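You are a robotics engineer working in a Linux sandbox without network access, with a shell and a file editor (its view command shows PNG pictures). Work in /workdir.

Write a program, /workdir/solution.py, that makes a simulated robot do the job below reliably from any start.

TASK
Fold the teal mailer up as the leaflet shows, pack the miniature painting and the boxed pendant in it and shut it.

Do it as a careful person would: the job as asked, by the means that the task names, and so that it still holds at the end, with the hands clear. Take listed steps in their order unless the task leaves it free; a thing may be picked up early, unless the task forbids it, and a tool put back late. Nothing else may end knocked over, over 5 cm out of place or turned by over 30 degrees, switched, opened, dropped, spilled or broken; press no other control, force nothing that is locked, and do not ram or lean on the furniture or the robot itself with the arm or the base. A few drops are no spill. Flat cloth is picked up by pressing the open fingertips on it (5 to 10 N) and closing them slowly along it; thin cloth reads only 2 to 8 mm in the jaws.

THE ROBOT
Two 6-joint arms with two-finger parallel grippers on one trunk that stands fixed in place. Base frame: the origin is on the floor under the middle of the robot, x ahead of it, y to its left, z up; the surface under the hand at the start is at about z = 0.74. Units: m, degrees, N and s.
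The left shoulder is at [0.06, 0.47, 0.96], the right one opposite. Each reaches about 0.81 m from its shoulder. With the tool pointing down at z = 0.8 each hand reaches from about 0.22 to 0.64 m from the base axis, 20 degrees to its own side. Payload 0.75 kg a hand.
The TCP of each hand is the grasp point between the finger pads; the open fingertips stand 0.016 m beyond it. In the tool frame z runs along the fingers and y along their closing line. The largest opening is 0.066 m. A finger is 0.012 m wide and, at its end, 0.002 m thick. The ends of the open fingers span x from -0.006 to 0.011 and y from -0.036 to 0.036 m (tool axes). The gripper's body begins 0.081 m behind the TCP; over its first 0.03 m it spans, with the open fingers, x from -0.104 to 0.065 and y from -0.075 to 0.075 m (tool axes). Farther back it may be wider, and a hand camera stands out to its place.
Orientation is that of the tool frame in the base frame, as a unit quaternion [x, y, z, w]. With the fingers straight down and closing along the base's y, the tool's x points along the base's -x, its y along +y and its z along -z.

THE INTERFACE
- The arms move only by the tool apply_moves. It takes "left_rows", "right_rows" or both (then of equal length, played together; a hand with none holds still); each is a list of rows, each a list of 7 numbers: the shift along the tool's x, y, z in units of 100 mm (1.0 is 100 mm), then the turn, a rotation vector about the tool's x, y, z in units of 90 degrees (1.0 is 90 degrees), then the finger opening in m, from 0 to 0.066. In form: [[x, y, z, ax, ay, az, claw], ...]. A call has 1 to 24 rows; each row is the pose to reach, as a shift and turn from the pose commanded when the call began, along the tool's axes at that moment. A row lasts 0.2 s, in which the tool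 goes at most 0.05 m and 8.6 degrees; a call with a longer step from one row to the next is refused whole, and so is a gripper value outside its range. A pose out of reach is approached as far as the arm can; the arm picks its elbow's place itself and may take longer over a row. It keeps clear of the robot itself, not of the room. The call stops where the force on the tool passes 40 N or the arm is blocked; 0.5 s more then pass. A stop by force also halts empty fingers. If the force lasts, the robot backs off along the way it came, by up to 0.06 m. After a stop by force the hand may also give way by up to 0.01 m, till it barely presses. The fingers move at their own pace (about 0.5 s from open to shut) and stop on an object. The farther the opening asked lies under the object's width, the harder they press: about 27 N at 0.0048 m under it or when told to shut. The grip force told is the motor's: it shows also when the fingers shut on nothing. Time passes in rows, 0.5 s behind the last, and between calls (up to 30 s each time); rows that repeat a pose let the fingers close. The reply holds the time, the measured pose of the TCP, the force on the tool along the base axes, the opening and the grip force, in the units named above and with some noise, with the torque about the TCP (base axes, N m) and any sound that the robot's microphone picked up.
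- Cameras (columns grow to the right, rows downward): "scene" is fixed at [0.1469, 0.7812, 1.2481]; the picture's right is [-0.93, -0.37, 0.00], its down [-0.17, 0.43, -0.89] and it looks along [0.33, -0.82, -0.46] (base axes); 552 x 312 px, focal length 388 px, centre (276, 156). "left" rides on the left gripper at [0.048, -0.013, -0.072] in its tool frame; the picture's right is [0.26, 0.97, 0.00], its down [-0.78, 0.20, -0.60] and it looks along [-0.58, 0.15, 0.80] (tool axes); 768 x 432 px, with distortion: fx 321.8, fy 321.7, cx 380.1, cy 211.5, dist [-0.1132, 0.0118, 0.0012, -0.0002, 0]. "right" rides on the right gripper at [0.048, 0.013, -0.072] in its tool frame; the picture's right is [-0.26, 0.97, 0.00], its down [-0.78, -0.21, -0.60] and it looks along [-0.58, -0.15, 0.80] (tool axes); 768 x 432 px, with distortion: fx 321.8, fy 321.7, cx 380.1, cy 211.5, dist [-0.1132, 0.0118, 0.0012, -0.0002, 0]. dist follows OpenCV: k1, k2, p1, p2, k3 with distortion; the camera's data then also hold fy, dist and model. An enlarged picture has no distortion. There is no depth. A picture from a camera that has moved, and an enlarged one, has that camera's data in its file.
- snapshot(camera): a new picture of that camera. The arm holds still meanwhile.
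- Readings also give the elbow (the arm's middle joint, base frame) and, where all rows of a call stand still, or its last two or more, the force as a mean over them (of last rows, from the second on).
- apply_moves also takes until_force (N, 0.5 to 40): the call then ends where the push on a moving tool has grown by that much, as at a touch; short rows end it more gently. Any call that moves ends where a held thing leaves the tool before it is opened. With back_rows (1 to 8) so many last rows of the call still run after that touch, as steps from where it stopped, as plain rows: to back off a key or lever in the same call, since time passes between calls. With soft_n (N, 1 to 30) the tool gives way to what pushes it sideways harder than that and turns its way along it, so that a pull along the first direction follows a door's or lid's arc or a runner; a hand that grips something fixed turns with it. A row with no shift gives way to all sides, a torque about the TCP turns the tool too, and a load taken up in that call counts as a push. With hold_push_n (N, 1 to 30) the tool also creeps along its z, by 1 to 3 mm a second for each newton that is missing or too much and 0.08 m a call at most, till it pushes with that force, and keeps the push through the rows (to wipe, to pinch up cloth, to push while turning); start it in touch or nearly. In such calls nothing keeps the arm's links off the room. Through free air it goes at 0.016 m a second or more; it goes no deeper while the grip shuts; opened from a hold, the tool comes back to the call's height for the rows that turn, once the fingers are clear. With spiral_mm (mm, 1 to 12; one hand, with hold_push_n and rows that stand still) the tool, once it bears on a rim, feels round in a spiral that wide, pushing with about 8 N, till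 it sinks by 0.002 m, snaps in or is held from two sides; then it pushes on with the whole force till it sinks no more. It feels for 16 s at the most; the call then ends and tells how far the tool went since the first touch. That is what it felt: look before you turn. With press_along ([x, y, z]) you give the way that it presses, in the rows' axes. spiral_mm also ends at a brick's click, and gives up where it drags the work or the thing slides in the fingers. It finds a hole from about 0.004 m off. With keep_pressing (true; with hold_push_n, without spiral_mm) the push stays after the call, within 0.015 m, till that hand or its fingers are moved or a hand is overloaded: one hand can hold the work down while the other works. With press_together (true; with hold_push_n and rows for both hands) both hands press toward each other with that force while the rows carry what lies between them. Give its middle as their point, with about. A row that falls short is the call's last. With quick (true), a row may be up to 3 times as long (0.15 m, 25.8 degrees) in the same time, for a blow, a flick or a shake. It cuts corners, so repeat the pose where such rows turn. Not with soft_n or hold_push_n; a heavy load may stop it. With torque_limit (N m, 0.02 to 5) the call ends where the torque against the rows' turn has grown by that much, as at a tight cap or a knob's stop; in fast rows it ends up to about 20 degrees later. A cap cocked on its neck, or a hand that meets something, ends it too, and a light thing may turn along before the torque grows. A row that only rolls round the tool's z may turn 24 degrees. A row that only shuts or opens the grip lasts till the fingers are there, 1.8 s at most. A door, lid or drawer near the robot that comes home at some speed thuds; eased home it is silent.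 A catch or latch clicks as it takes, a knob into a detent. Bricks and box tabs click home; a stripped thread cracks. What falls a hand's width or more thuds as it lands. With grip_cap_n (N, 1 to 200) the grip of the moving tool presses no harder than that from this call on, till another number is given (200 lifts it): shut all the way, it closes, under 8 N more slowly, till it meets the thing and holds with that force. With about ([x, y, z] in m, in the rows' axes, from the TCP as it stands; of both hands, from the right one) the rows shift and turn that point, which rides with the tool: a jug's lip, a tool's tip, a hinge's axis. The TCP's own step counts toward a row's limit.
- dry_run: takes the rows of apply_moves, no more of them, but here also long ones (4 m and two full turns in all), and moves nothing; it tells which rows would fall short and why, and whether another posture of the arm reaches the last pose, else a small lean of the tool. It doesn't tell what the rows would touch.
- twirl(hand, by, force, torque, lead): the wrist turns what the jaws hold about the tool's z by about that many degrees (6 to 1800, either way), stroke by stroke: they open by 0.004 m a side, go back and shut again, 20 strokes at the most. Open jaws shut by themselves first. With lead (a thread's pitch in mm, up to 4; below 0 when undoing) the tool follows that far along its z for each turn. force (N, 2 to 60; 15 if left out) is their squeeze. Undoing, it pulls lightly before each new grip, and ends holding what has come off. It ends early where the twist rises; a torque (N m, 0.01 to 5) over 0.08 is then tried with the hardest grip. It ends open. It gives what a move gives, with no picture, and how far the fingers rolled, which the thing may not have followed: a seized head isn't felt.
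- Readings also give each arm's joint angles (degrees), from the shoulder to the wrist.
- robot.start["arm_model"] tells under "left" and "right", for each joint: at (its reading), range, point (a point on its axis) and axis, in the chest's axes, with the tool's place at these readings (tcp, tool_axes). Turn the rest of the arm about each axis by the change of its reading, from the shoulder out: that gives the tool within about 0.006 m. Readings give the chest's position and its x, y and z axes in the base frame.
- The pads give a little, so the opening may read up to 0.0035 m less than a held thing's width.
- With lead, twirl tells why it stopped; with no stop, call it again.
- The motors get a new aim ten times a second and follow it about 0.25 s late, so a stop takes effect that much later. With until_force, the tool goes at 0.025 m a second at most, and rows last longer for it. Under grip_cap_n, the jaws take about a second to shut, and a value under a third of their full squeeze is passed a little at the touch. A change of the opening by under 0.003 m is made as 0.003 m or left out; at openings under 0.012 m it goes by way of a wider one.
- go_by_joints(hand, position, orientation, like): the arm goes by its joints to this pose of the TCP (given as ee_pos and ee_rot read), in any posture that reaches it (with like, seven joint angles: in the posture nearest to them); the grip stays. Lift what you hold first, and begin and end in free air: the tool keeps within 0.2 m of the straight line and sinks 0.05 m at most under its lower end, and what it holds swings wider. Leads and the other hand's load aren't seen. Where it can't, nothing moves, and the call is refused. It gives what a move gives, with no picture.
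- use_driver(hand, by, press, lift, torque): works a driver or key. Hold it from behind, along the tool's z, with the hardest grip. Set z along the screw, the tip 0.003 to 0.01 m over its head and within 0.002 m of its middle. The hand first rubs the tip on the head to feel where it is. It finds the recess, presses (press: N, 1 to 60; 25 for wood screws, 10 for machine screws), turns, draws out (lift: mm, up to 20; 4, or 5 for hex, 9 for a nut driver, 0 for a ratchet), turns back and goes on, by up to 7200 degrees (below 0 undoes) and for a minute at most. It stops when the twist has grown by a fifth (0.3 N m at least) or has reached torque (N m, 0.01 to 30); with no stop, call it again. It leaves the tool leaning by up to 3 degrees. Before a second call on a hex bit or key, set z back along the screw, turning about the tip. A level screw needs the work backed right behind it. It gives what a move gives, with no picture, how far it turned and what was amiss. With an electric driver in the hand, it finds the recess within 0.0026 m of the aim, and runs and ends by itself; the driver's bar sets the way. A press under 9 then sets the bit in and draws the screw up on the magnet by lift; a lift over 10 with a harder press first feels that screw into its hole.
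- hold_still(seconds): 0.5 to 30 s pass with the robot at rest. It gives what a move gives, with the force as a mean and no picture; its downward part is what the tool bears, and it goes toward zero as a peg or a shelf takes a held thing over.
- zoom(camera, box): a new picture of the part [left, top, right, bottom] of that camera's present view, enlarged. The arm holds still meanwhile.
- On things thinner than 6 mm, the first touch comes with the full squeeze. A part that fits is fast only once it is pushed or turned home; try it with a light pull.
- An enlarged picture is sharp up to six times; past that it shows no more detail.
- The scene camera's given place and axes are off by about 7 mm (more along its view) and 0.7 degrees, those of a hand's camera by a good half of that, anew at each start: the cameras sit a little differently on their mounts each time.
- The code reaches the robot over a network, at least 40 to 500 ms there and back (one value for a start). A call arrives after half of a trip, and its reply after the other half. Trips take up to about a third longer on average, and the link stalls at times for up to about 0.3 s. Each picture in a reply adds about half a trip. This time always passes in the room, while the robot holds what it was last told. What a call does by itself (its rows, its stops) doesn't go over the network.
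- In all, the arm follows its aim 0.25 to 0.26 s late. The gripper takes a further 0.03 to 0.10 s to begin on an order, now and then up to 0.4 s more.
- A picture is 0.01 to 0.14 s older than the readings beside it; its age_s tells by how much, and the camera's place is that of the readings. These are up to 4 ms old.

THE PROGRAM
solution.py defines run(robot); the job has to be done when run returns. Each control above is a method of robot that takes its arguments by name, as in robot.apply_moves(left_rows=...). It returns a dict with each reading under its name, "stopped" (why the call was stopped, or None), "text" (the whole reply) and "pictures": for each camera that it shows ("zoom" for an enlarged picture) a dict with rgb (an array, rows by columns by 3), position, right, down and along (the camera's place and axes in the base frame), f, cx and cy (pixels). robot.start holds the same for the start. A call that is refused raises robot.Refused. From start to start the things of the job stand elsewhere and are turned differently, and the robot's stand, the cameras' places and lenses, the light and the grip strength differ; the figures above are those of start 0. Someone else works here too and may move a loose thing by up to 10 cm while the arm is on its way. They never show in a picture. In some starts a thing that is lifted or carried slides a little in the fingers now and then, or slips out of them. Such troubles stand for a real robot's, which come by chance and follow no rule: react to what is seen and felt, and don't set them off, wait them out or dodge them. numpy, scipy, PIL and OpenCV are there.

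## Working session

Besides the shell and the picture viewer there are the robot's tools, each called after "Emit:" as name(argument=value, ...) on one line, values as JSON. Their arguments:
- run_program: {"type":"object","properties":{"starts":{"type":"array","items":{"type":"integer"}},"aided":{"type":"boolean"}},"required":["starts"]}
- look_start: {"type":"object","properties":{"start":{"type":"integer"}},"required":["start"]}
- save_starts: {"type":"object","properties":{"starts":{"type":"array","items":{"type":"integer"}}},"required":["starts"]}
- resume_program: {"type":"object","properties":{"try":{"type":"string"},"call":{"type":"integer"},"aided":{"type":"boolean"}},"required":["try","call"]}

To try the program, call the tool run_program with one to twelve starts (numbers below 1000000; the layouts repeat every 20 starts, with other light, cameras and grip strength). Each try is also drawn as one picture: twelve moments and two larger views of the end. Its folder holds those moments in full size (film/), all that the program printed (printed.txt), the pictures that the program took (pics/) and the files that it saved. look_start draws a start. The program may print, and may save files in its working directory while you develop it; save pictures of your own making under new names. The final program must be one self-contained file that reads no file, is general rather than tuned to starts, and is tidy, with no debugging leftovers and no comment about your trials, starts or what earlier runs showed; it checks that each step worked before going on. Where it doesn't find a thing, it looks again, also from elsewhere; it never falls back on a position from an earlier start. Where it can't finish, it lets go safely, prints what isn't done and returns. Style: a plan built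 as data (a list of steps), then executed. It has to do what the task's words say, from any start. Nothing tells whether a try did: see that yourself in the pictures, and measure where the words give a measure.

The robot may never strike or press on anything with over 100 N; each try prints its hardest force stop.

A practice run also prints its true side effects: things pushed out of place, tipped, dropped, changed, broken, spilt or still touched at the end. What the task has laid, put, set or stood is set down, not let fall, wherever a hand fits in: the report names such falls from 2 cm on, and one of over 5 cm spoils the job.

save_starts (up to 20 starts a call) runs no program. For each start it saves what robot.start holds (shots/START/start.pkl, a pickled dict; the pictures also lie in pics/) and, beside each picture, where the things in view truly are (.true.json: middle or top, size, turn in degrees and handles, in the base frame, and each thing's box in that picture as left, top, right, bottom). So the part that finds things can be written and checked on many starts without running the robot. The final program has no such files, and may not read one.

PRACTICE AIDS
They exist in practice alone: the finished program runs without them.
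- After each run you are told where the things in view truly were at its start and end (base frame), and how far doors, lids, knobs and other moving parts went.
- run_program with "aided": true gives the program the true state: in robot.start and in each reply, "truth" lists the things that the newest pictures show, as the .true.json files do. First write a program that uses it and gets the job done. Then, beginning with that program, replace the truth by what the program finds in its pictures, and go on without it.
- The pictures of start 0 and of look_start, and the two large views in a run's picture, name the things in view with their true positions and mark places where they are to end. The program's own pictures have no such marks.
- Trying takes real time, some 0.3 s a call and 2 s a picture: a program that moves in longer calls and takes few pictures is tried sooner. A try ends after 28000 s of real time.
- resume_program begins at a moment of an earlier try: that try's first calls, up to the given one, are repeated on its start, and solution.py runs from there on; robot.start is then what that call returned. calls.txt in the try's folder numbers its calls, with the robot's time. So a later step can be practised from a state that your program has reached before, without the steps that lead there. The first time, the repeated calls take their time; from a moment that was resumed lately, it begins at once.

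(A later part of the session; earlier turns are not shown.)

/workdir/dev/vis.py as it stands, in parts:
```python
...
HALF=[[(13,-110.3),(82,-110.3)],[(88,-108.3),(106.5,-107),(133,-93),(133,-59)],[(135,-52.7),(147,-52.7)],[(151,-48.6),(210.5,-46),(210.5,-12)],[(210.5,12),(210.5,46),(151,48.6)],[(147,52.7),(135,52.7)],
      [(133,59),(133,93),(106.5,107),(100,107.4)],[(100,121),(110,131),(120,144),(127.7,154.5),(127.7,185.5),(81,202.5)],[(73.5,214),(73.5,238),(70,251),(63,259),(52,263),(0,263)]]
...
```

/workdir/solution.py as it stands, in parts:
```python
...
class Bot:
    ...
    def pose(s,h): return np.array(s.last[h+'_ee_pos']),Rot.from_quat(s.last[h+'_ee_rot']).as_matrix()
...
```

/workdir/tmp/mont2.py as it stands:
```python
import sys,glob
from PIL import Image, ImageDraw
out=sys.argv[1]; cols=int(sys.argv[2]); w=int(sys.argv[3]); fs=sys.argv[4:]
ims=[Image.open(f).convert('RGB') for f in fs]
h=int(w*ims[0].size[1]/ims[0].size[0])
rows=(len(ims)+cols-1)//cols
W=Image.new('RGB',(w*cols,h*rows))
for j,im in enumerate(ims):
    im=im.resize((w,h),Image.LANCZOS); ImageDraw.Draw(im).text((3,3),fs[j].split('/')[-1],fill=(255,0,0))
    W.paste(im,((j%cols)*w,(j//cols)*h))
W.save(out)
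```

View /workdir/tmp/a.png

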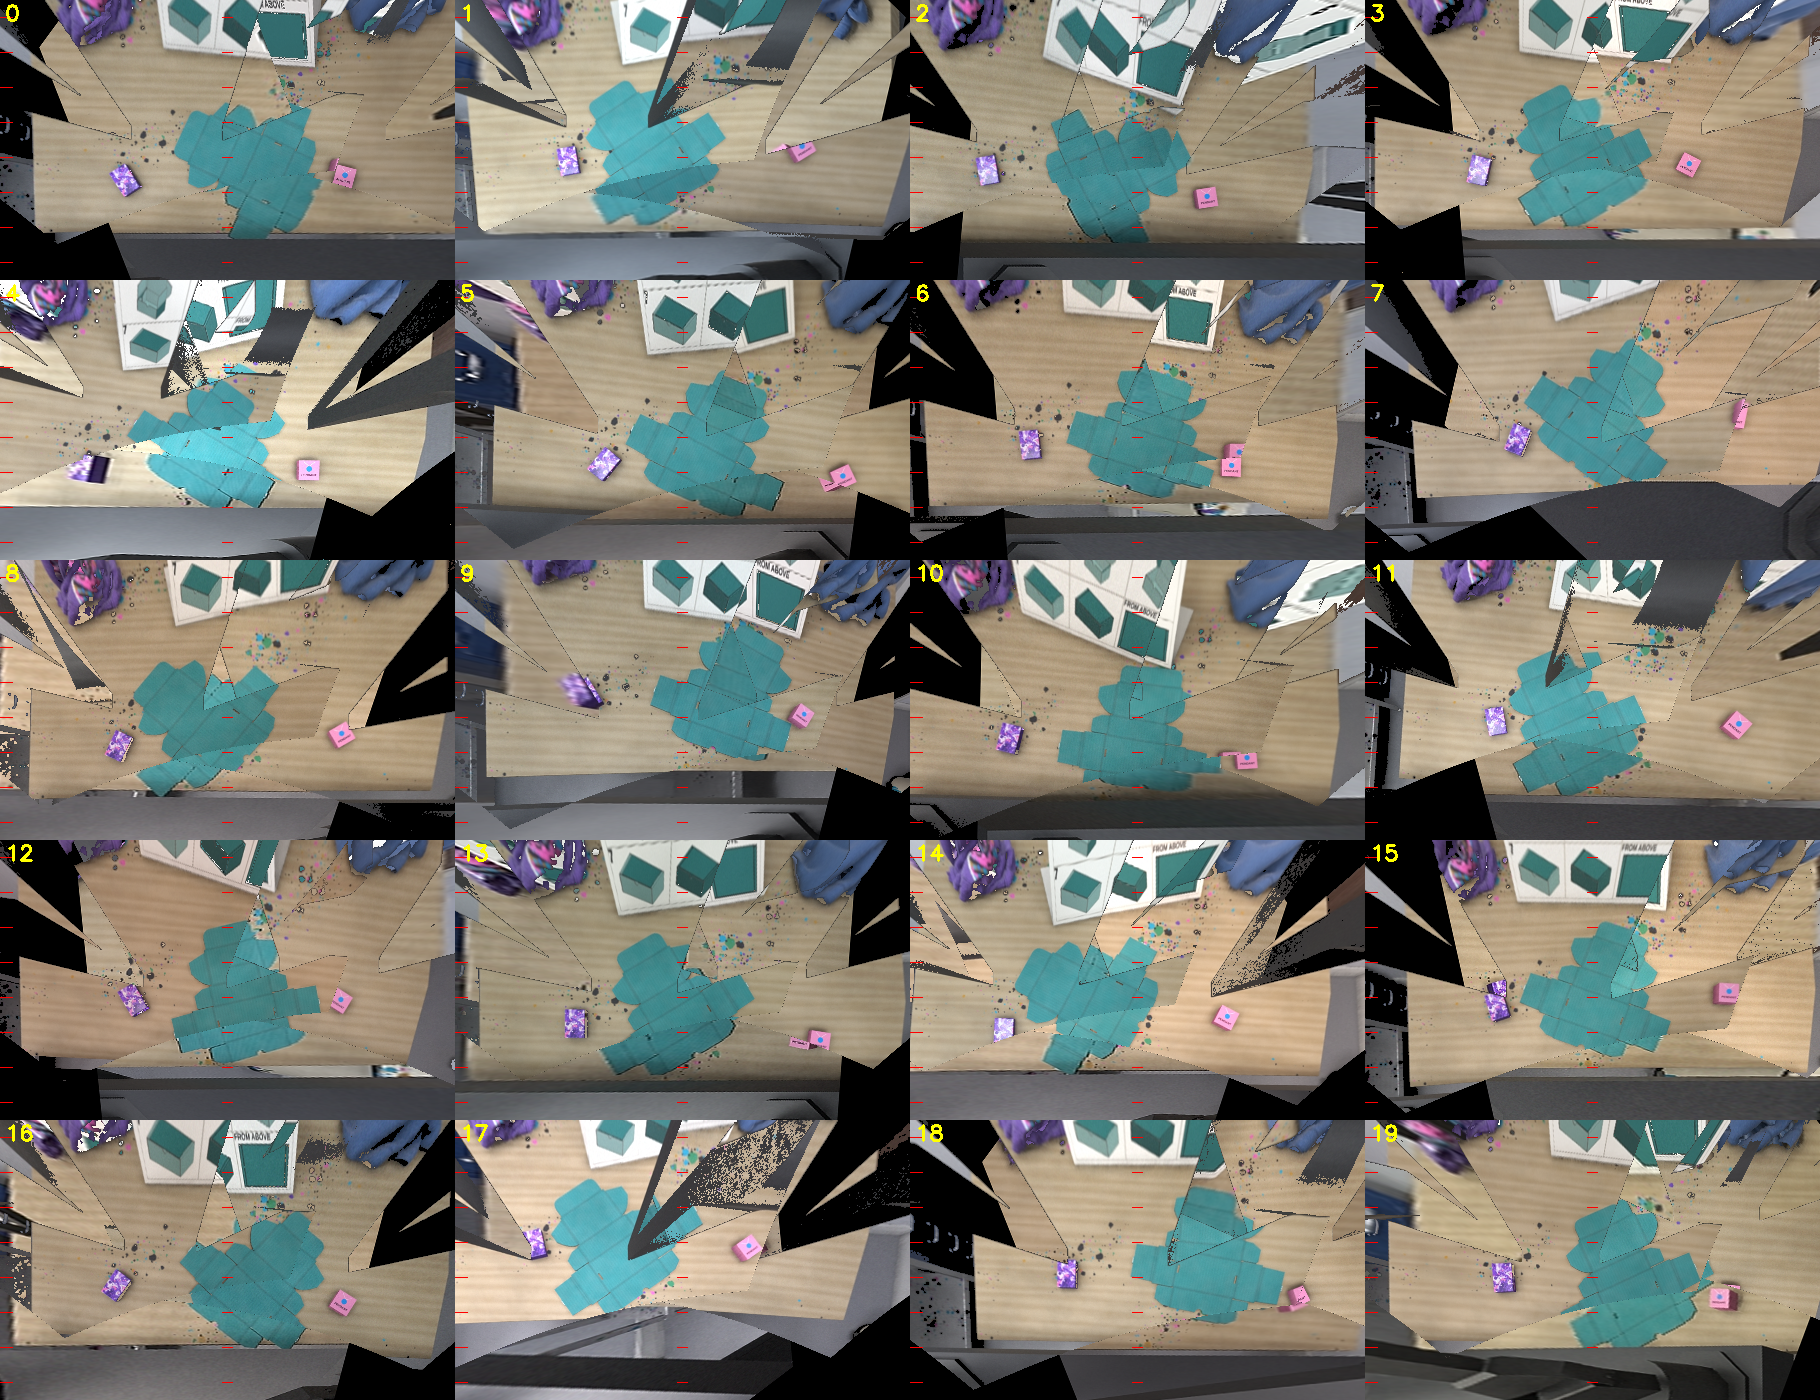

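```bash
cd /workdir
cat > tmp/k3.py <<'E'
import sys; sys.path.insert(0,'dev')
from vis import *
L=[]
for i in range(20):
    st=pickle.load(open(f'shots/{i}/start.pkl','rb'))
    for h in('left','right'):
        m=st['arm_model'][h]; P=np.array(m['point']); u=P[3]-P[1]; f=P[5]-P[3]
        L.append([np.linalg.norm(u),np.degrees(np.arctan2(np.hypot(*u[:2]),u[2]))-m['at'][1],np.linalg.norm(f),np.degrees(np.arctan2(np.hypot(*f[:2]),f[2]))-m['at'][1]-m['at'][3],np.linalg.norm(m['tcp']-P[5])])
    print(i,[ (round(st['pictures'][h]['f'],1),st['pictures'][h]['cx'],st['pictures'][h]['cy'],st['pictures'][h]['dist'][:2]) for h in ('left','right')], (Rot.from_quat(st['left_ee_rot']).inv().apply(st['pictures']['left']['position']-st['left_ee_pos'])), st['left_ee_pos'],st['right_ee_pos']) if i<8 else 0
print(np.median(L,0)*1000,np.std(L,0))
E
python3 tmp/k3.py
cat > dev/lib1.py <<'E'
import numpy as np, time, pickle, os, sys
from scipy.spatial.transform import Rotation as Rot
np.set_printoptions(suppress=True, precision=4, linewidth=200)
def rv(ax,d):
    ax=np.array(ax,float); return Rot.from_rotvec(ax/np.linalg.norm(ax)*np.radians(d)).as_matrix()
def Rz(a): c,s=np.cos(a),np.sin(a); return np.array([[c,-s,0],[s,c,0],[0,0,1.]])
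def Ry(a): c,s=np.cos(a),np.sin(a); return np.array([[c,0,s],[0,1.,0],[-s,0,c]])
def rz(d): return Rz(np.radians(d))
DOWN=np.array([[-1,0,0],[0,1,0],[0,0,-1.]])
SG={'left':-1,'right':1}
UP,FORE,HAND,KINK=0.30584,0.3,0.1997,np.radians(11.23)
def shoulder(h): return np.array([0.06,-0.47*SG[h],0.96])
def fk(h,q):
    A=Rz(q[0]); e=shoulder(h)+A@Ry(q[1]+KINK)[:,2]*UP; B=A@Ry(q[1]+q[2]); w=e+B[:,2]*FORE
    R=B@Rz(q[3])@Ry(q[4])@Rz(q[5]); return w+R[:,2]*HAND,R
def ik(h,p,R):
    w=p-R[:,2]*HAND-shoulder(h); d=np.linalg.norm(w)
    c=(d*d-UP**2-FORE**2)/(2*UP*FORE)
    if c>0.995: raise ValueError(f'out of reach {h} {p} {d}')
    e=np.arccos(c); q0=np.arctan2(w[1],w[0]); q1=np.arctan2(np.hypot(w[0],w[1]),w[2])-np.arctan2(FORE*np.sin(e),UP+FORE*c)-KINK; q2=e+KINK
    M=(Rz(q0)@Ry(q1+q2)).T@R
    return np.array([q0,q1,q2,np.arctan2(M[1,2],M[0,2]),np.arccos(np.clip(M[2,2],-1,1)),np.arctan2(M[2,1],-M[2,0])])
def tool(lean_az,lean,xaz):
    """tool whose body leans by `lean` deg toward azimuth lean_az; upright its +x points to azimuth xaz"""
    a=np.radians(lean_az); return rv([-np.sin(a),np.cos(a),0],lean)@rz(xaz+180)@DOWN
TIP=np.array([0.0025,0,0.016])
class Bot:
    def __init__(s,robot,dq,cmd=None):
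        s.r=robot; s.last=robot.start; s.cmd={}; s.g={}; s.log=[]; s.dq=dq; s.truth={}
        if 'left_ee_pos' not in s.last: s.last=robot.hold_still(seconds=0.5)
        for h in SG:
            s.cmd[h]=s.read(h); s.g[h]=float(np.clip(s.last[h+'_finger_gap'],0,0.066))
    def read(s,h): return np.array(s.last[h+'_ee_pos']),Rot.from_quat(s.last[h+'_ee_rot']).as_matrix()
    def true(s,h,pose): return fk(h,ik(h,*pose)+s.dq[h])
    def unread(s,h,pose): return fk(h,ik(h,*pose)-s.dq[h])
    def tip(s,h):
        p,R=s.true(h,s.read(h)); return p+R@TIP
    def aim(s,h):
        p,R=s.true(h,s.cmd[h]); return p+R@TIP,R
    def keep(s,r,tag=''):
        if 'left_ee_pos' in r: s.last=r
        d={k:v for k,v in r.items() if k not in('pictures',)}
        d['tag']=tag; d['cmd']=dict(s.cmd); s.log.append(d); pickle.dump(s.log,open('log.pkl','wb')); return r
    def path(s,h,way,v=0.04,w=7.5,hold=0):
        (p0,R0),g0=s.aim(h),s.g[h]; out=[]
        for wp in way:
            p,R,g=(list(wp)+[None,None])[:3]
            p=p0 if p is None else np.array(p,float); R=R0 if R is None else R; g=g0 if g is None else g
            d=Rot.from_matrix(R0.T@R).as_rotvec()
            n=max(1,int(np.ceil(max(np.linalg.norm(p-p0)/v,np.degrees(np.linalg.norm(d))/w))))
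            out+=[(p0+(p-p0)*k/n,R0@Rot.from_rotvec(d*k/n).as_matrix(),g) for k in range(1,n+1)]
            p0,R0,g0=p,R,g
        return out+[out[-1]]*hold
    def play(s,paths,**kw):
        n=max(len(p) for p in paths.values())
        pts={h:[(*s.unread(h,(p-R@TIP,R)),g) for p,R,g in P+[P[-1]]*(n-len(P))] for h,P in paths.items()}
        for i in range(0,n,24):
            a={}
            for h in pts:
                c,A=s.cmd[h]
                a[h+'_rows']=[[float(x) for x in (*(A.T@(q-c)*10),*(Rot.from_matrix(A.T@Q).as_rotvec()/(np.pi/2)),g)] for q,Q,g in pts[h][i:i+24]]
            r=s.r.apply_moves(**a,**kw)
            for h in pts: e=pts[h][i:i+24][-1]; s.cmd[h]=e[:2]; s.g[h]=e[2]
            s.keep(r,'go')
            if r['stopped']:
                print('STOP',r['stopped'])
                for h in pts: s.cmd[h]=s.read(h)
                break
        return r
    def go(s,h,p=None,R=None,g=None,v=0.04,w=7.5,hold=0,**kw): return s.play({h:s.path(h,[(p,R,g)],v,w,hold)},**kw)
    def via(s,h,way,v=0.04,w=7.5,hold=0,**kw): return s.play({h:s.path(h,way,v,w,hold)},**kw)
    def look(s,cam='scene',box=None):
        r=s.keep(s.r.zoom(camera=cam,box=box) if box else s.r.snapshot(camera=cam),'pic')
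        s.note(r); return r
    def note(s,r):
        s.truth={t['name'].replace('teal mailer ',''):t for t in r.get('truth',[])}
        return s.truth
    def angles(s):
        T=s.note(s.log[-1]); m=T.get('teal mailer',{})
        return f"{m.get('centre')} y{m.get('yaw')} t{m.get('tilt')} "+' '.join(f"{''.join(w[0] for w in n.split())}={t['now']:.0f}" for n,t in sorted(T.items()) if 'now' in t and abs(t['now'])>0.5)
E
cat > dev/e3.py <<'E'
DQ6={'left':np.radians([1.27,0.25,-0.45,-2.35,1.64,1.58]),'right':np.radians([1.89,0.75,-0.62,-4.5,-0.49,0.68])}
C=np.array([0.35,-0.008,0.74]); YAW=-108.0
def M(x,y,z): return C+rz(YAW)@np.array([x,y,z])/1000
def inv(p): return (rz(YAW).T@(p-C)*1000).round(1)
def T(a,l,x): return tool(a+YAW,l,x+YAW)
def run(robot):
    b=Bot(robot,DQ6)
    def rep(h,tag=''): print(tag,h,'aim',inv(b.aim(h)[0]),'tip',inv(b.tip(h)),'F',(rz(YAW).T@b.last.get(h+'_mean force',b.last[h+'_force'])).round(1),b.angles())
    b.go('right',M(250,-20,200),T(0,20,-90))
    b.go('left',M(-30,10,100),T(170,30,-90),g=0.0)
    for z in (20,10,5,0,-5,-10,-15):
        b.go('left',M(-30,10,z),hold=3); rep('left')
    b.look('scene',[170,120,400,250])
    # right side: outer edge of the inner wall
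    b.go('right',M(225,-20,50),T(0,35,-90),g=0.0)
    for z in (15,8,4,2,0,-2):
        b.go('right',M(222,-20,z),hold=3); rep('right')
    for x in (216,212,208,204,200):
        b.go('right',M(x,-20,0),hold=3); rep('right')
    b.look('right')
    for x,z in ((200,5),(200,10),(198,20),(190,35)):
        b.go('right',M(x,-20,z),hold=3); rep('right')
    b.look('right'); b.look('scene',[170,120,400,250])
E
cat dev/lib1.py dev/e3.py > solution.py
```

```text
0 [(321.8, 380.1, 211.5, array([-0.1132,  0.0118])), (321.8, 380.1, 211.5, array([-0.1132,  0.0118]))] [ 0.0483 -0.0135 -0.0721] [0.3396, 0.0948, 1.011] [0.3756, -0.2853, 0.9822]
1 [(321.8, 380.1, 211.5, array([-0.1132,  0.0118])), (321.8, 380.1, 211.5, array([-0.1132,  0.0118]))] [ 0.0479 -0.0135 -0.0723] [0.373, 0.1877, 1.0006] [0.2817, -0.0609, 1.0417]
2 [(321.8, 380.1, 211.5, array([-0.1132,  0.0118])), (321.8, 380.1, 211.5, array([-0.1132,  0.0118]))] [ 0.0477 -0.0133 -0.0722] [0.356, 0.3033, 0.9885] [0.2872, -0.0065, 0.9462]
3 [(321.8, 380.1, 211.5, array([-0.1132,  0.0118])), (321.8, 380.1, 211.5, array([-0.1132,  0.0118]))] [ 0.0484 -0.0138 -0.0723] [0.3715, 0.1904, 0.9831] [0.3774, -0.1768, 0.9897]
4 [(321.8, 380.1, 211.5, array([-0.1132,  0.0118])), (321.8, 380.1, 211.5, array([-0.1132,  0.0118]))] [ 0.0481 -0.0138 -0.0723] [0.426, 0.2742, 1.0006] [0.3475, -0.0556, 0.9864]
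5 [(321.8, 380.1, 211.5, array([-0.1132,  0.0118])), (321.8, 380.1, 211.5, array([-0.1132,  0.0118]))] [ 0.0483 -0.0121 -0.0722] [0.285, 0.043, 1.0507] [0.3561, -0.2953, 0.997]
6 [(321.8, 380.1, 211.5, array([-0.1132,  0.0118])), (321.8, 380.1, 211.5, array([-0.1132,  0.0118]))] [ 0.0491 -0.0123 -0.0724] [0.312, 0.1659, 1.0626] [0.3163, -0.1553, 1.0218]
7 [(321.8, 380.1, 211.5, array([-0.1132,  0.0118])), (321.8, 380.1, 211.5, array([-0.1132,  0.0118]))] [ 0.0483 -0.0122 -0.0724] [0.2758, 0.0843, 1.0512] [0.3686, -0.1951, 0.9724]
[  305.8495 11225.8471   300.0095     1.6489   199.7265] [0.     0.006  0.     0.0085 0.    ]
```

Emit:
run_program(starts=[6], aided=true)

```text
start 6: the program ran to its end; ended at 37 s after 29 calls; force stops 0; side effects: mailer is still touched; picture: runs/006_start6/film.png
truly, at the start (base frame, m): teal mailer middle [0.35, -0.008, 0.741], turned -108.0 degrees; miniature painting middle [0.365, 0.304, 0.748], turned -84.0 degrees; teal mailer inside top [0.354, -0.009, 0.743], turned -108.0 degrees; boxed pendant middle [0.338, -0.267, 0.749], turned -91.0 degrees; teal mailer right wall top middle [0.303, -0.152, 0.741], turned to -0.0 degrees (shut 90.0, open 0.0); teal mailer right outer wall middle [0.314, -0.12, 0.741], turned to -0.0 degrees (shut 90.0, open 0.0); teal mailer right inner wall middle [0.293, -0.182, 0.741], turned to -0.0 degrees (shut 90.0, open 0.0); teal mailer right back ear middle [0.392, -0.135, 0.741], turned to 0.0 degrees (shut 90.0, open 0.0); teal mailer right front ear middle [0.241, -0.085, 0.741], turned to -0.0 degrees (shut 90.0, open 0.0); teal mailer right lid wing middle [0.472, -0.152, 0.741], turned to 0.0 degrees (shut 90.0, open 0.0); teal mailer back wall middle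 [0.428, -0.034, 0.741], turned to -0.0 degrees (shut 90.0, open 0.0); teal mailer left front ear middle [0.308, 0.119, 0.741], turned to -0.0 degrees (shut 90.0, open 0.0); teal mailer front wall middle [0.274, 0.017, 0.741], turned to 0.0 degrees (shut 90.0, open 0.0); teal mailer left wall top middle [0.398, 0.135, 0.741], turned to -0.0 degrees (shut 90.0, open 0.0); teal mailer left inner wall middle [0.408, 0.165, 0.741], turned to -0.0 degrees (shut 90.0, open 0.0); teal mailer left outer wall middle [0.387, 0.104, 0.741], turned to -0.0 degrees (shut 90.0, open 0.0)
truly, at the end (base frame, m): teal mailer middle [0.362, -0.01, 0.741], turned -109.0 degrees; miniature painting middle [0.365, 0.304, 0.748], turned -84.0 degrees; teal mailer inside top [0.366, -0.011, 0.743], turned -109.0 degrees; boxed pendant middle [0.338, -0.267, 0.749], turned -91.0 degrees; teal mailer right inner wall middle [0.302, -0.183, 0.742], turned to 0.0 degrees (shut 90.0, open 0.0); teal mailer right wall top middle [0.312, -0.152, 0.742], turned to -0.1 degrees (shut 90.0, open 0.0); teal mailer back wall middle [0.438, -0.036, 0.741], turned to 0.0 degrees (shut 90.0, open 0.0); teal mailer left outer wall middle [0.401, 0.102, 0.742], turned to 0.8 degrees (shut 90.0, open 0.0); teal mailer left back ear middle [0.472, 0.066, 0.742], turned to 0.1 degrees (shut 90.0, open 0.0); teal mailer right outer wall middle [0.323, -0.121, 0.742], turned to 0.0 degrees (shut 90.0, open 0.0); teal mailer front wall middle [0.286, 0.017, 0.742], turned to 0.2 degrees (shut 90.0, open 0.0); teal mailer left wall top middle [0.411, 0.133, 0.742], turned to -0.0 degrees (shut 90.0, open 0.0); teal mailer left front ear middle [0.322, 0.118, 0.742], turned to 0.2 degrees (shut 90.0, open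 0.0); teal mailer right front ear middle [0.251, -0.085, 0.742], turned to 0.0 degrees (shut 90.0, open 0.0); teal mailer left inner wall middle [0.422, 0.163, 0.743], turned to -0.0 degrees (shut 90.0, open 0.0); teal mailer right back ear middle [0.402, -0.137, 0.742], turned to 0.2 degrees (shut 90.0, open 0.0)
truly, parts that move: teal mailer right wall top turns from 90 (shut) to 0 (open) degrees: -0 at the start, -0.1 to -0 on the way, -0.1 at the end; teal mailer right outer wall turns from 90 (shut) to 0 (open) degrees: -0 at the start, -0 to -0 on the way, 0 at the end; teal mailer right inner wall turns from 90 (shut) to 0 (open) degrees: -0 at the start, -0 to 0.1 on the way, 0 at the end; teal mailer right back ear turns from 90 (shut) to 0 (open) degrees: 0 at the start, 0 to 0.2 on the way, 0.2 at the end; teal mailer right front ear turns from 90 (shut) to 0 (open) degrees: -0 at the start, -0 to -0 on the way, 0 at the end; teal mailer right lid wing turns from 90 (shut) to 0 (open) degrees: 0 at the start, 0 to 0 on the way, 0 at the end; teal mailer back wall turns from 90 (shut) to 0 (open) degrees: -0 at the start, -0 to -0 on the way, 0 at the end; teal mailer left front ear turns from 90 (shut) to 0 (open) degrees: -0 at the start, -0 to 0.2 on the way, 0.2 at the end
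 left aim [-30.  10.  20.] tip [-29.1  12.   24.6] F [0.9 2.1 2.5] [0.35, -0.008, 0.741] y-108.0 t0 
 left aim [-30.  10.  10.] tip [-29.9  10.9  13.3] F [-0.8 -1.1  2.7] [0.35, -0.008, 0.741] y-108.0 t0 
 left aim [-30.  10.   5.] tip [-30.   11.    9.1] F [-0.6 -1.3  3.4] [0.35, -0.008, 0.741] y-108.0 t0 
 left aim [-30.  10.  -0.] tip [-30.3   9.7   3.2] F [-4.6 -7.9  4.9] [0.351, -0.009, 0.741] y-108.0 t0 
 left aim [-30.  10.  -5.] tip [-29.   11.2   2.9] F [-6.4 -9.4 10.4] [0.351, -0.01, 0.741] y-108.0 t0 
 left aim [-30.  10. -10.] tip [-27.9  12.3   2.7] F [-7.3 -9.6 14.7] [0.352, -0.012, 0.741] y-108.0 t0 
 left aim [-30.  10. -15.] tip [-26.6  14.    2.3] F [ -8.1 -10.9  20.2] [0.353, -0.013, 0.741] y-108.0 t0 
 right aim [222. -20.  15.] tip [221.3 -21.6  16.6] F [ 2.8 -1.7  3.5] [0.354, -0.014, 0.741] y-108.0 t0 
 right aim [222. -20.   8.] tip [220.9 -22.2   9.4] F [ 2.2 -2.   4.6] [0.354, -0.014, 0.741] y-108.0 t0 
 right aim [222. -20.   4.] tip [220.6 -21.5   6.7] F [ 2.3 -2.   5. ] [0.354, -0.014, 0.741] y-108.0 t0 
 right aim [222. -20.   2.] tip [221.1 -21.4   4.8] F [ 2.7 -1.5  4.9] [0.354, -0.014, 0.741] y-108.0 t0 
 right aim [222. -20.   0.] tip [220.9 -21.8   2.7] F [ 2.5 -1.4  4.9] [0.354, -0.014, 0.741] y-108.0 t0 
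 right aim [222. -20.  -2.] tip [220.1 -21.7   1.4] F [ 2.2 -1.5  5.1] [0.354, -0.015, 0.741] y-108.0 t0 
 right aim [216. -20.  -0.] tip [215.3 -20.7   2.2] F [ 4.8 -1.8  2.7] [0.354, -0.015, 0.741] y-108.0 t0 
 right aim [212. -20.   0.] tip [215.2 -20.5   1.9] F [15.4 -3.7 13. ] [0.354, -0.015, 0.741] y-108.0 t0 
 right aim [208. -20.   0.] tip [213.7 -20.3   2.1] F [22.1 -5.7 20.1] [0.356, -0.014, 0.741] y-108.0 t0 
 right aim [204. -20.  -0.] tip [210.3 -19.9   2. ] F [21.9 -5.8 19.1] [0.359, -0.012, 0.741] y-109.0 t0 
 right aim [200. -20.  -0.] tip [207.  -19.1   1.9] F [21.9 -6.2 19.4] [0.362, -0.01, 0.741] y-109.0 t0 low=1
 right aim [200. -20.   5.] tip [206.8 -19.1   2. ] F [15.  -2.9  6.3] [0.362, -0.01, 0.741] y-109.0 t0 low=1
 right aim [200. -20.  10.] tip [201.  -22.1   7.2] F [ 1.8 -0.  -7.2] [0.362, -0.01, 0.741] y-109.0 t0 low=1
 right aim [198. -20.  20.] tip [199.8 -21.6  17.7] F [ 0.7  0.1 -6. ] [0.362, -0.01, 0.741] y-109.0 t0 low=1
 right aim [190. -20.  35.] tip [191.2 -22.9  30.4] F [ 0.9  0.3 -5.5] [0.362, -0.01, 0.741] y-109.0 t0 low=1
```

```bash
cd /workdir; python3 tmp/mont2.py tmp/a.png 2 768 $(ls runs/006_start6/pics/*.png | tail -4); tail -3 runs/006_start6/calls.txt; cat -n runs/006_start6/calls.txt | sed -n 8,13p
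```

```text
27 36.7 s apply_moves
28 36.8 s snapshot
29 37.0 s zoom
     8	8 12.2 s apply_moves
     9	9 13.7 s apply_moves
    10	10 13.8 s zoom
    11	11 15.5 s apply_moves
    12	12 16.9 s apply_moves
    13	13 18.3 s apply_moves
```

View /workdir/tmp/a.png

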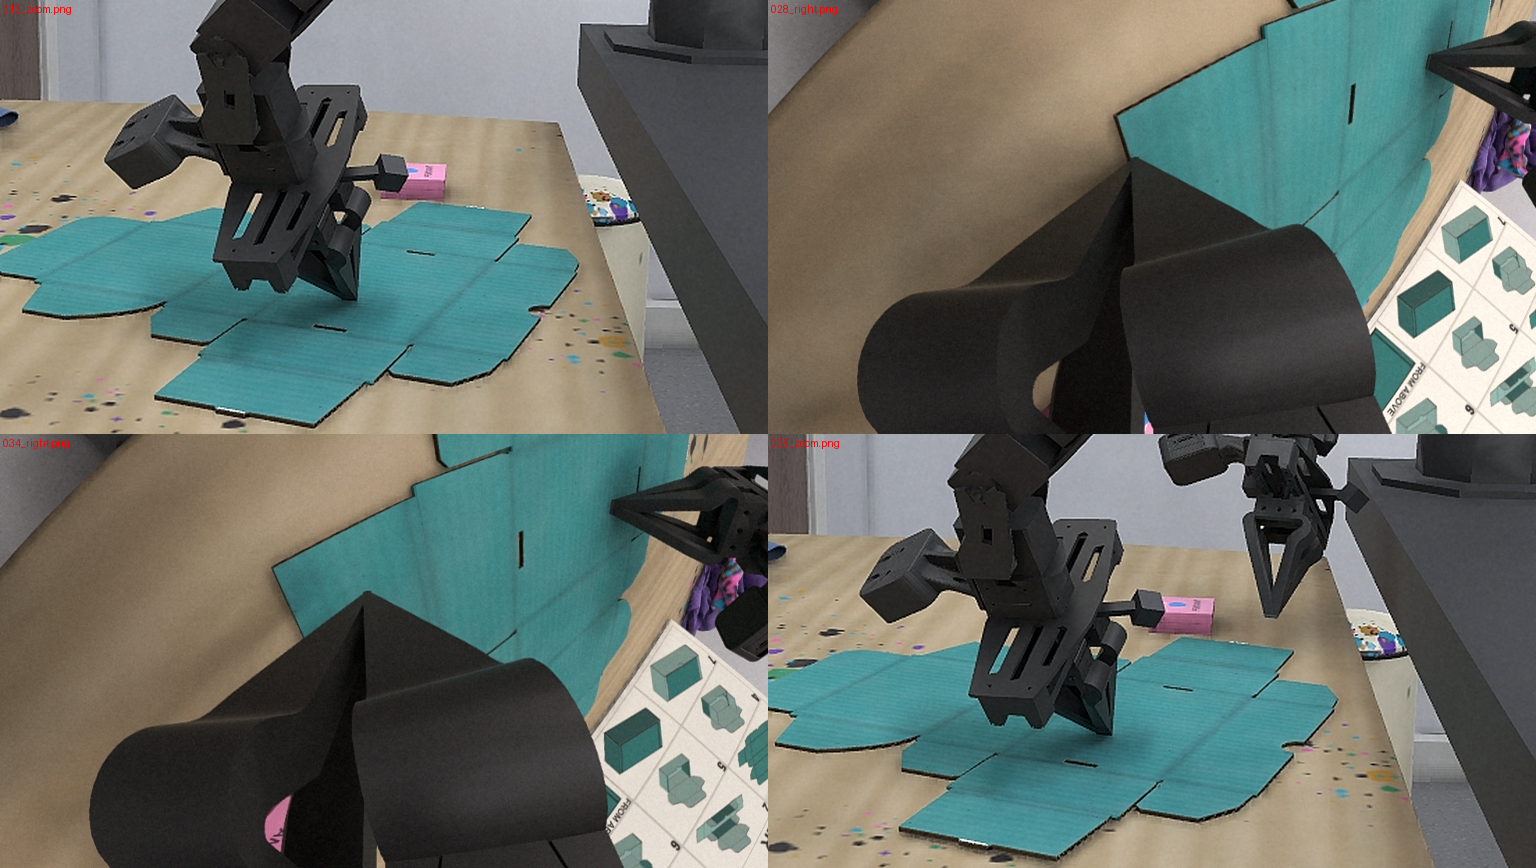

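```bash
cd /workdir; cat > dev/e4.py <<'E'
DQ6={'left':np.radians([1.27,0.25,-0.45,-2.35,1.64,1.58]),'right':np.radians([1.89,0.75,-0.62,-4.5,-0.49,0.68])}
C=np.array([0.354,-0.014,0.74]); YAW=-108.0
def M(x,y,z): return C+rz(YAW)@np.array([x,y,z])/1000
def inv(p): return (rz(YAW).T@(p-C)*1000).round(1)
def T(a,l,x): return tool(a+YAW,l,x+YAW)
def run(robot):
    b=Bot(robot,DQ6)
    def rep(h,tag=''): print(tag,h[0],'aim',inv(b.aim(h)[0]-o),'tip',inv(b.tip(h)-o),'F',(rz(YAW).T@b.last.get(h+'_mean force',b.last[h+'_force'])).round(1),b.angles())
    R=T(0,25,-90)
    o=-R[:,1]*0.033*np.sign(-R[2,1]); 
    b.go('right',M(225,-25,30)+o,R,g=0.066)
    for z in (6,0,-3,-6):
        b.go('right',M(219,-25,z)+o,hold=3); rep('right')
    for x in (214,211,208,205,202):
        b.go('right',M(x,-25,-4)+o,hold=3); rep('right')
    b.look('right')
    for x,z in ((204,2),(204,6),(204,10),(202,15),(198,25),(190,40)):
        b.go('right',M(x,-25,z)+o,hold=3); rep('right')
    b.look('right'); b.look('scene',[170,120,400,250])
E
cat dev/lib1.py dev/e4.py > solution.py
```

```text
(no output)
```

Emit:
resume_program(try="runs/006_start6", call=10, aided=true)

```text
start 6: the program ran to its end; ended at 37 s after 19 calls; force stops 1, the hardest at 40 N; side effects: mailer is still touched; picture: runs/007_start6/film.png
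truly, at the start (base frame, m): teal mailer middle [0.35, -0.008, 0.741], turned -108.0 degrees; miniature painting middle [0.365, 0.304, 0.748], turned -84.0 degrees; teal mailer inside top [0.354, -0.009, 0.743], turned -108.0 degrees; boxed pendant middle [0.338, -0.267, 0.749], turned -91.0 degrees; teal mailer right wall top middle [0.303, -0.152, 0.741], turned to -0.0 degrees (shut 90.0, open 0.0); teal mailer right outer wall middle [0.314, -0.12, 0.741], turned to -0.0 degrees (shut 90.0, open 0.0); teal mailer right inner wall middle [0.293, -0.182, 0.741], turned to -0.0 degrees (shut 90.0, open 0.0); teal mailer right back ear middle [0.392, -0.135, 0.741], turned to 0.0 degrees (shut 90.0, open 0.0); teal mailer right front ear middle [0.241, -0.085, 0.741], turned to -0.0 degrees (shut 90.0, open 0.0); teal mailer right lid wing middle [0.472, -0.152, 0.741], turned to 0.0 degrees (shut 90.0, open 0.0); teal mailer back wall middle [0.428, -0.034, 0.741], turned to -0.0 degrees (shut 90.0, open 0.0); teal mailer left front ear middle [0.308, 0.119, 0.741], turned to -0.0 degrees (shut 90.0, open 0.0); teal mailer front wall middle [0.274, 0.017, 0.741], turned to 0.0 degrees (shut 90.0, open 0.0); teal mailer left wall top middle [0.398, 0.135, 0.741], turned to -0.0 degrees (shut 90.0, open 0.0); teal mailer left inner wall middle [0.408, 0.165, 0.741], turned to -0.0 degrees (shut 90.0, open 0.0); teal mailer left outer wall middle [0.387, 0.104, 0.741], turned to -0.0 degrees (shut 90.0, open 0.0)
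truly, at the end (base frame, m): teal mailer middle [0.357, -0.013, 0.741], turned -108.0 degrees; miniature painting middle [0.365, 0.304, 0.748], turned -84.0 degrees; teal mailer inside top [0.36, -0.014, 0.743], turned -108.0 degrees; boxed pendant middle [0.338, -0.267, 0.749], turned -91.0 degrees; teal mailer right inner wall middle [0.299, -0.186, 0.742], turned to 0.1 degrees (shut 90.0, open 0.0); teal mailer right wall top middle [0.309, -0.156, 0.742], turned to 0.1 degrees (shut 90.0, open 0.0); teal mailer back wall middle [0.434, -0.039, 0.741], turned to 0.0 degrees (shut 90.0, open 0.0); teal mailer left outer wall middle [0.394, 0.099, 0.742], turned to 0.0 degrees (shut 90.0, open 0.0); teal mailer right outer wall middle [0.319, -0.125, 0.742], turned to 0.4 degrees (shut 90.0, open 0.0); teal mailer left back ear middle [0.466, 0.064, 0.742], turned to 0.0 degrees (shut 90.0, open 0.0); teal mailer front wall middle [0.28, 0.013, 0.742], turned to 0.1 degrees (shut 90.0, open 0.0); teal mailer right front ear middle [0.247, -0.09, 0.742], turned to 0.0 degrees (shut 90.0, open 0.0); teal mailer left wall top middle [0.404, 0.13, 0.742], turned to -0.0 degrees (shut 90.0, open 0.0); teal mailer left front ear middle [0.315, 0.114, 0.742], turned to 0.0 degrees (shut 90.0, open 0.0); teal mailer right back ear middle [0.398, -0.14, 0.742], turned to 0.0 degrees (shut 90.0, open 0.0); teal mailer left inner wall middle [0.415, 0.16, 0.742], turned to -0.0 degrees (shut 90.0, open 0.0)
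truly, parts that move: teal mailer right wall top turns from 90 (shut) to 0 (open) degrees: -0 at the start, -0 to 0.1 on the way, 0.1 at the end; teal mailer right outer wall turns from 90 (shut) to 0 (open) degrees: -0 at the start, -0 to 0.4 on the way, 0.4 at the end; teal mailer right inner wall turns from 90 (shut) to 0 (open) degrees: -0 at the start, -0 to 0.1 on the way, 0.1 at the end; teal mailer right back ear turns from 90 (shut) to 0 (open) degrees: 0 at the start, 0 to 0 on the way, 0 at the end; teal mailer right front ear turns from 90 (shut) to 0 (open) degrees: -0 at the start, -0 to -0 on the way, 0 at the end; teal mailer right lid wing turns from 90 (shut) to 0 (open) degrees: 0 at the start, 0 to 0 on the way, 0 at the end; teal mailer back wall turns from 90 (shut) to 0 (open) degrees: -0 at the start, -0 to -0 on the way, 0 at the end; teal mailer left front ear turns from 90 (shut) to 0 (open) degrees: -0 at the start, -0 to -0 on the way, 0 at the end
 r aim [219. -25.   6.] tip [219.  -27.8  10.3] F [ 4.2 -1.7  2.9] [0.354, -0.014, 0.741] y-108.0 t0 
 r aim [219. -25.   0.] tip [218.5 -26.8   3.9] F [ 4.2 -1.4  3.7] [0.354, -0.014, 0.741] y-108.0 t0 
 r aim [219. -25.  -3.] tip [218.6 -26.9   0.8] F [ 4.2 -1.3  3.6] [0.354, -0.014, 0.741] y-108.0 t0 
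 r aim [219. -25.  -6.] tip [217.9 -26.3   0.6] F [11.1 -3.6 13.6] [0.354, -0.014, 0.741] y-108.0 t0 
 r aim [214. -25.  -4.] tip [214.9 -26.1   0.5] F [ 9.8 -3.   7.7] [0.354, -0.015, 0.741] y-108.0 t0 
 r aim [211. -25.  -4.] tip [211.  -25.5   0.6] F [ 6.9 -2.2  4.4] [0.354, -0.015, 0.741] y-108.0 t0 
 r aim [208. -25.  -4.] tip [210.6 -25.2   0.4] F [14.3 -3.9 11.6] [0.354, -0.015, 0.741] y-108.0 t0 
 r aim [205. -25.  -4.] tip [210.3 -25.    0.2] F [21.8 -5.8 19.2] [0.354, -0.015, 0.741] y-108.0 t0 
STOP stopped in row 3 (right hand): the force on the tool passed its limit at 40 N (the readings are from after the stop); the commanded pose is now the measured one
 r aim [210.6 -24.6   0.1] tip [210.6 -24.6   0.1] F [28.  -7.6 25.6] [0.355, -0.015, 0.741] y-108.0 t0 
 r aim [204. -25.   2.] tip [208.2 -24.6   1.2] F [ 8.3 -2.5  3.3] [0.356, -0.013, 0.741] y-108.0 t0 
 r aim [204. -25.   6.] tip [208.9 -25.8   0.8] F [-0.2  0.2 -2.7] [0.357, -0.013, 0.741] y-108.0 t0 
 r aim [204. -25.  10.] tip [208.8 -25.8   3.7] F [-0.8  0.5 -4. ] [0.357, -0.013, 0.741] y-108.0 t0 
 r aim [202. -25.  15.] tip [207.3 -25.6   8.3] F [-1.4  0.3 -4.2] [0.357, -0.013, 0.741] y-108.0 t0 
 r aim [198. -25.  25.] tip [203.1 -25.8  18.3] F [-1.1 -0.2 -4.3] [0.357, -0.013, 0.741] y-108.0 t0 
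 r aim [190. -25.  40.] tip [195.  -25.8  32. ] F [-0.8 -0.2 -4.9] [0.357, -0.013, 0.741] y-108.0 t0
```

```bash
cd /workdir; cat > tmp/st.py <<'E'
import sys; sys.path.insert(0,'dev')
from lib1 import *
def jac(h,q):
    p,R=fk(h,q); J=np.zeros((6,6))
    for j in range(6):
        d=np.zeros(6); d[j]=1e-6; p2,R2=fk(h,q+d); J[:3,j]=(p2-p)/1e-6; J[3:,j]=Rot.from_matrix(R2@R.T).as_rotvec()/1e-6
    return J
if __name__=='__main__':
  D=[]
  for run,hs,a,b in (('006_start6',['left'],1,9),('006_start6',['right'],10,28),('007_start6',['right'],2,9)):
    log=pickle.load(open(f'runs/{run}/log.pkl','rb'))
    for l in log[a:b]:
        if 'left_ee_pos' not in l: continue
        for h in hs:
            q=ik(h,np.array(l[h+'_ee_pos']),Rot.from_quat(l[h+'_ee_rot']).as_matrix()); qc=ik(h,*l['cmd'][h])
            tau=-jac(h,q).T@np.r_[l.get(h+'_mean force',l[h+'_force']),l[h+'_torque']]
            print(h[0],np.degrees(q).round(0),np.degrees(qc-q).round(2),tau.round(2)); D.append((qc-q,tau,h=='left'))
E
python3 tmp/st.py
```

```text
l [-46.  39.  77. -31.  59. -13.] [-0.04  0.66 -0.85 -0.43 -0.21  0.32] [ 1.12 -0.45 -2.68 -0.29 -2.1  -0.06]
l [-46.  47.  77. -35.  51.  -6.] [-0.04  0.28  0.42 -0.12 -0.39 -0.1 ] [-0.13  1.58  1.28  0.18  0.17 -0.07]
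l [-46.  49.  77. -35.  50.  -5.] [-0.09  0.19  0.31 -0.1  -0.55 -0.01] [ 0.14  0.99  0.08  0.04 -0.49 -0.03]
l [-46.  49.  77. -35.  50.  -5.] [-0.08  0.35  0.18 -0.15 -0.44  0.03] [ 0.23  1.36  0.25  0.14 -0.48  0.  ]
l [-46.  50.  77. -36.  50.  -4.] [-0.09  0.28  0.11 -0.11 -0.64  0.15] [ 0.79  0.53 -2.14 -0.25 -1.97 -0.05]
l [-46.  50.  77. -36.  49.  -4.] [-0.07  0.75  0.14 -0.   -0.71  0.36] [ 0.5   3.01 -1.44 -0.03 -2.37 -0.03]
l [-46.  50.  77. -37.  49.  -4.] [-0.1   1.2   0.17  0.17 -0.92  0.38] [ 0.17  5.23 -0.45  0.16 -2.43 -0.01]
l [-46.  50.  76. -37.  49.  -3.] [-0.17  1.54  0.36  0.46 -1.19  0.2 ] [ 0.32  7.9   0.51  0.47 -2.82 -0.04]
r [ 38.   7. 150. 119.  20. -54.] [-0.48  1.15  0.44  2.52  0.5  -2.38] [-0.24  0.66  0.64 -0.02 -0.19  0.02]
r [ 38.  18. 150. 140.  26. -76.] [-0.54  0.41 -0.27 -1.06  0.04  0.3 ] [-0.17  0.32 -1.07  0.19  0.24  0.06]
r [ 38.  20. 150. 142.  27. -78.] [-0.39  0.23 -0.19 -0.28 -0.26 -0.12] [-0.37  0.73 -0.77  0.23 -0.04  0.06]
r [ 38.  21. 149. 142.  28. -79.] [-0.14  0.47 -0.15  0.48 -0.25 -0.72] [-0.28  0.77 -0.81  0.15  0.02  0.01]
r [ 38.  21. 149. 143.  28. -79.] [-0.1   0.57 -0.17  0.71 -0.07 -0.9 ] [-0.13  0.77 -0.84  0.16  0.06  0.05]
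r [ 38.  22. 149. 143.  29. -80.] [-0.18  0.54 -0.18  0.63 -0.12 -0.89] [-0.09  0.81 -0.74  0.13  0.02  0.03]
r [ 38.  22. 149. 144.  29. -80.] [-0.26  0.69 -0.06  0.88  0.09 -1.26] [-0.24  0.92 -0.62  0.2  -0.04  0.08]
r [ 39.  22. 148. 143.  28. -79.] [ 0.15  0.31 -0.16  0.66 -0.43 -0.6 ] [ 0.08  0.02 -1.71  0.14  0.21 -0.05]
r [ 39.  22. 148. 143.  28. -79.] [ 0.46  0.59 -0.66  0.74 -0.22 -0.66] [ 0.71  1.28 -4.72  0.43  0.67  0.03]
r [ 39.  22. 148. 144.  27. -78.] [ 0.54  0.84 -1.07  0.2  -0.09 -0.22] [ 0.88  2.26 -6.64  0.65  0.89  0.1 ]
r [ 40.  22. 147. 144.  26. -78.] [ 0.56  0.91 -1.12  0.17  0.05 -0.15] [ 0.89  2.03 -6.68  0.59  0.98  0.06]
r [ 40.  22. 146. 143.  26. -77.] [ 0.8   0.9  -1.14  0.46  0.03 -0.07] [ 0.75  2.08 -6.77  0.64  0.99  0.05]
r [ 40.  22. 146. 142.  25. -76.] [ 0.6  -0.13 -0.68 -0.28  0.15  0.38] [ 0.96 -0.69 -5.4   0.37  1.45  0.03]
r [ 41.  21. 146. 141.  24. -74.] [-0.29 -0.5  -0.09 -0.65 -0.14  0.27] [ 0.24 -2.51 -1.73  0.06  0.86 -0.02]
r [ 41.  18. 146. 137.  22. -69.] [-0.25 -0.22 -0.14 -0.27  0.29 -0.32] [ 0.21 -2.22 -1.46  0.03  0.89 -0.06]
r [ 42.  16. 144. 130.  20. -61.] [-0.36 -0.81 -0.07 -0.92 -0.16  0.7 ] [ 0.19 -1.88 -1.29  0.07  0.52 -0.03]
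r [ 45.  17. 139.  91.  11. -20.] [-0.38  0.86 -0.24  1.92  0.13 -2.19] [-0.14  0.45 -1.25  0.18 -0.31  0.09]
r [ 45.  18. 139.  94.  11. -24.] [-0.4   0.87 -0.29  1.47  0.17 -1.63] [-0.    0.44 -1.26  0.15 -0.16  0.06]
r [ 45.  18. 139.  95.  11. -24.] [-0.33  1.39 -0.23  4.01  0.15 -4.41] [ 0.09  1.92 -3.18  0.31 -0.1   0.  ]
r [ 45.  18. 138.  93.  11. -21.] [-0.11  1.08 -0.48  1.91  0.03 -2.07] [ 0.18  0.58 -3.26  0.19 -0.24 -0.08]
r [ 45.  18. 137.  90.  11. -19.] [-0.1   1.   -0.26  2.72  0.02 -2.74] [ 0.09  0.14 -2.41  0.13 -0.24 -0.06]
r [ 46.  18. 137.  89.  10. -17.] [ 0.01  1.19 -0.66  2.44  0.2  -2.79] [ 0.43  0.73 -4.89  0.28 -0.28 -0.15]
r [ 46.  19. 137.  87.  10. -15.] [ 0.25  1.37 -1.09  2.03  0.13 -2.36] [ 0.73  1.55 -7.23  0.5  -0.26 -0.15]
```

```bash
cd /workdir; cat > dev/e5.py <<'E'
DQ6={'left':np.radians([1.27,0.25,-0.45,-2.35,1.64,1.58]),'right':np.radians([1.89,0.75,-0.62,-4.5,-0.49,0.68])}
def run(robot):
    b=Bot(robot,DQ6); rng=np.random.default_rng(0)
    def both(f,**k):
        return b.play({h:b.path(h,[f(h,-SG[h])],**k) for h in SG})
    def rnd(h,s):
        while True:
            p=np.array([rng.uniform(.28,.48),s*rng.uniform(.1,.25),rng.uniform(.8,.88)]); R=tool(s*rng.uniform(60,150),rng.uniform(0,30),180+s*rng.uniform(-40,60))
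            try: q=ik(h,p-R@TIP,R)
            except ValueError: continue
            if q[4]>0.5 and q[2]>0.6: return p,R,0.0
    for i in range(8):
        both(rnd,hold=3)
        for k in range(2):
            both(lambda h,s:(b.aim(h)[0]+rng.normal(0,0.008,3),rv(rng.normal(size=3),3)@b.aim(h)[1]),hold=3)
    P={'left':np.array([0.48,0.17,0.74]),'right':np.array([0.44,-0.22,0.74])}
    Rs={h:tool(-SG[h]*110,15,180) for h in SG}
    both(lambda h,s:(P[h]+[0,0,0.05],Rs[h]),hold=1)
    both(lambda h,s:(P[h]+[0,0,0.0],Rs[h]),hold=3)
    for d in ([0,0,-8],[0,0,-16],[8,0,-16],[-8,0,-16],[0,8,-16],[0,-8,-16],[6,6,-16],[-6,-6,-16],[0,0,-16],[0,0,-4],[0,0,20]):
        both(lambda h,s:(P[h]+np.array(d)/1000,Rs[h]),hold=3)
E
cat dev/lib1.py dev/e5.py > solution.py
```

```text
(no output)
```

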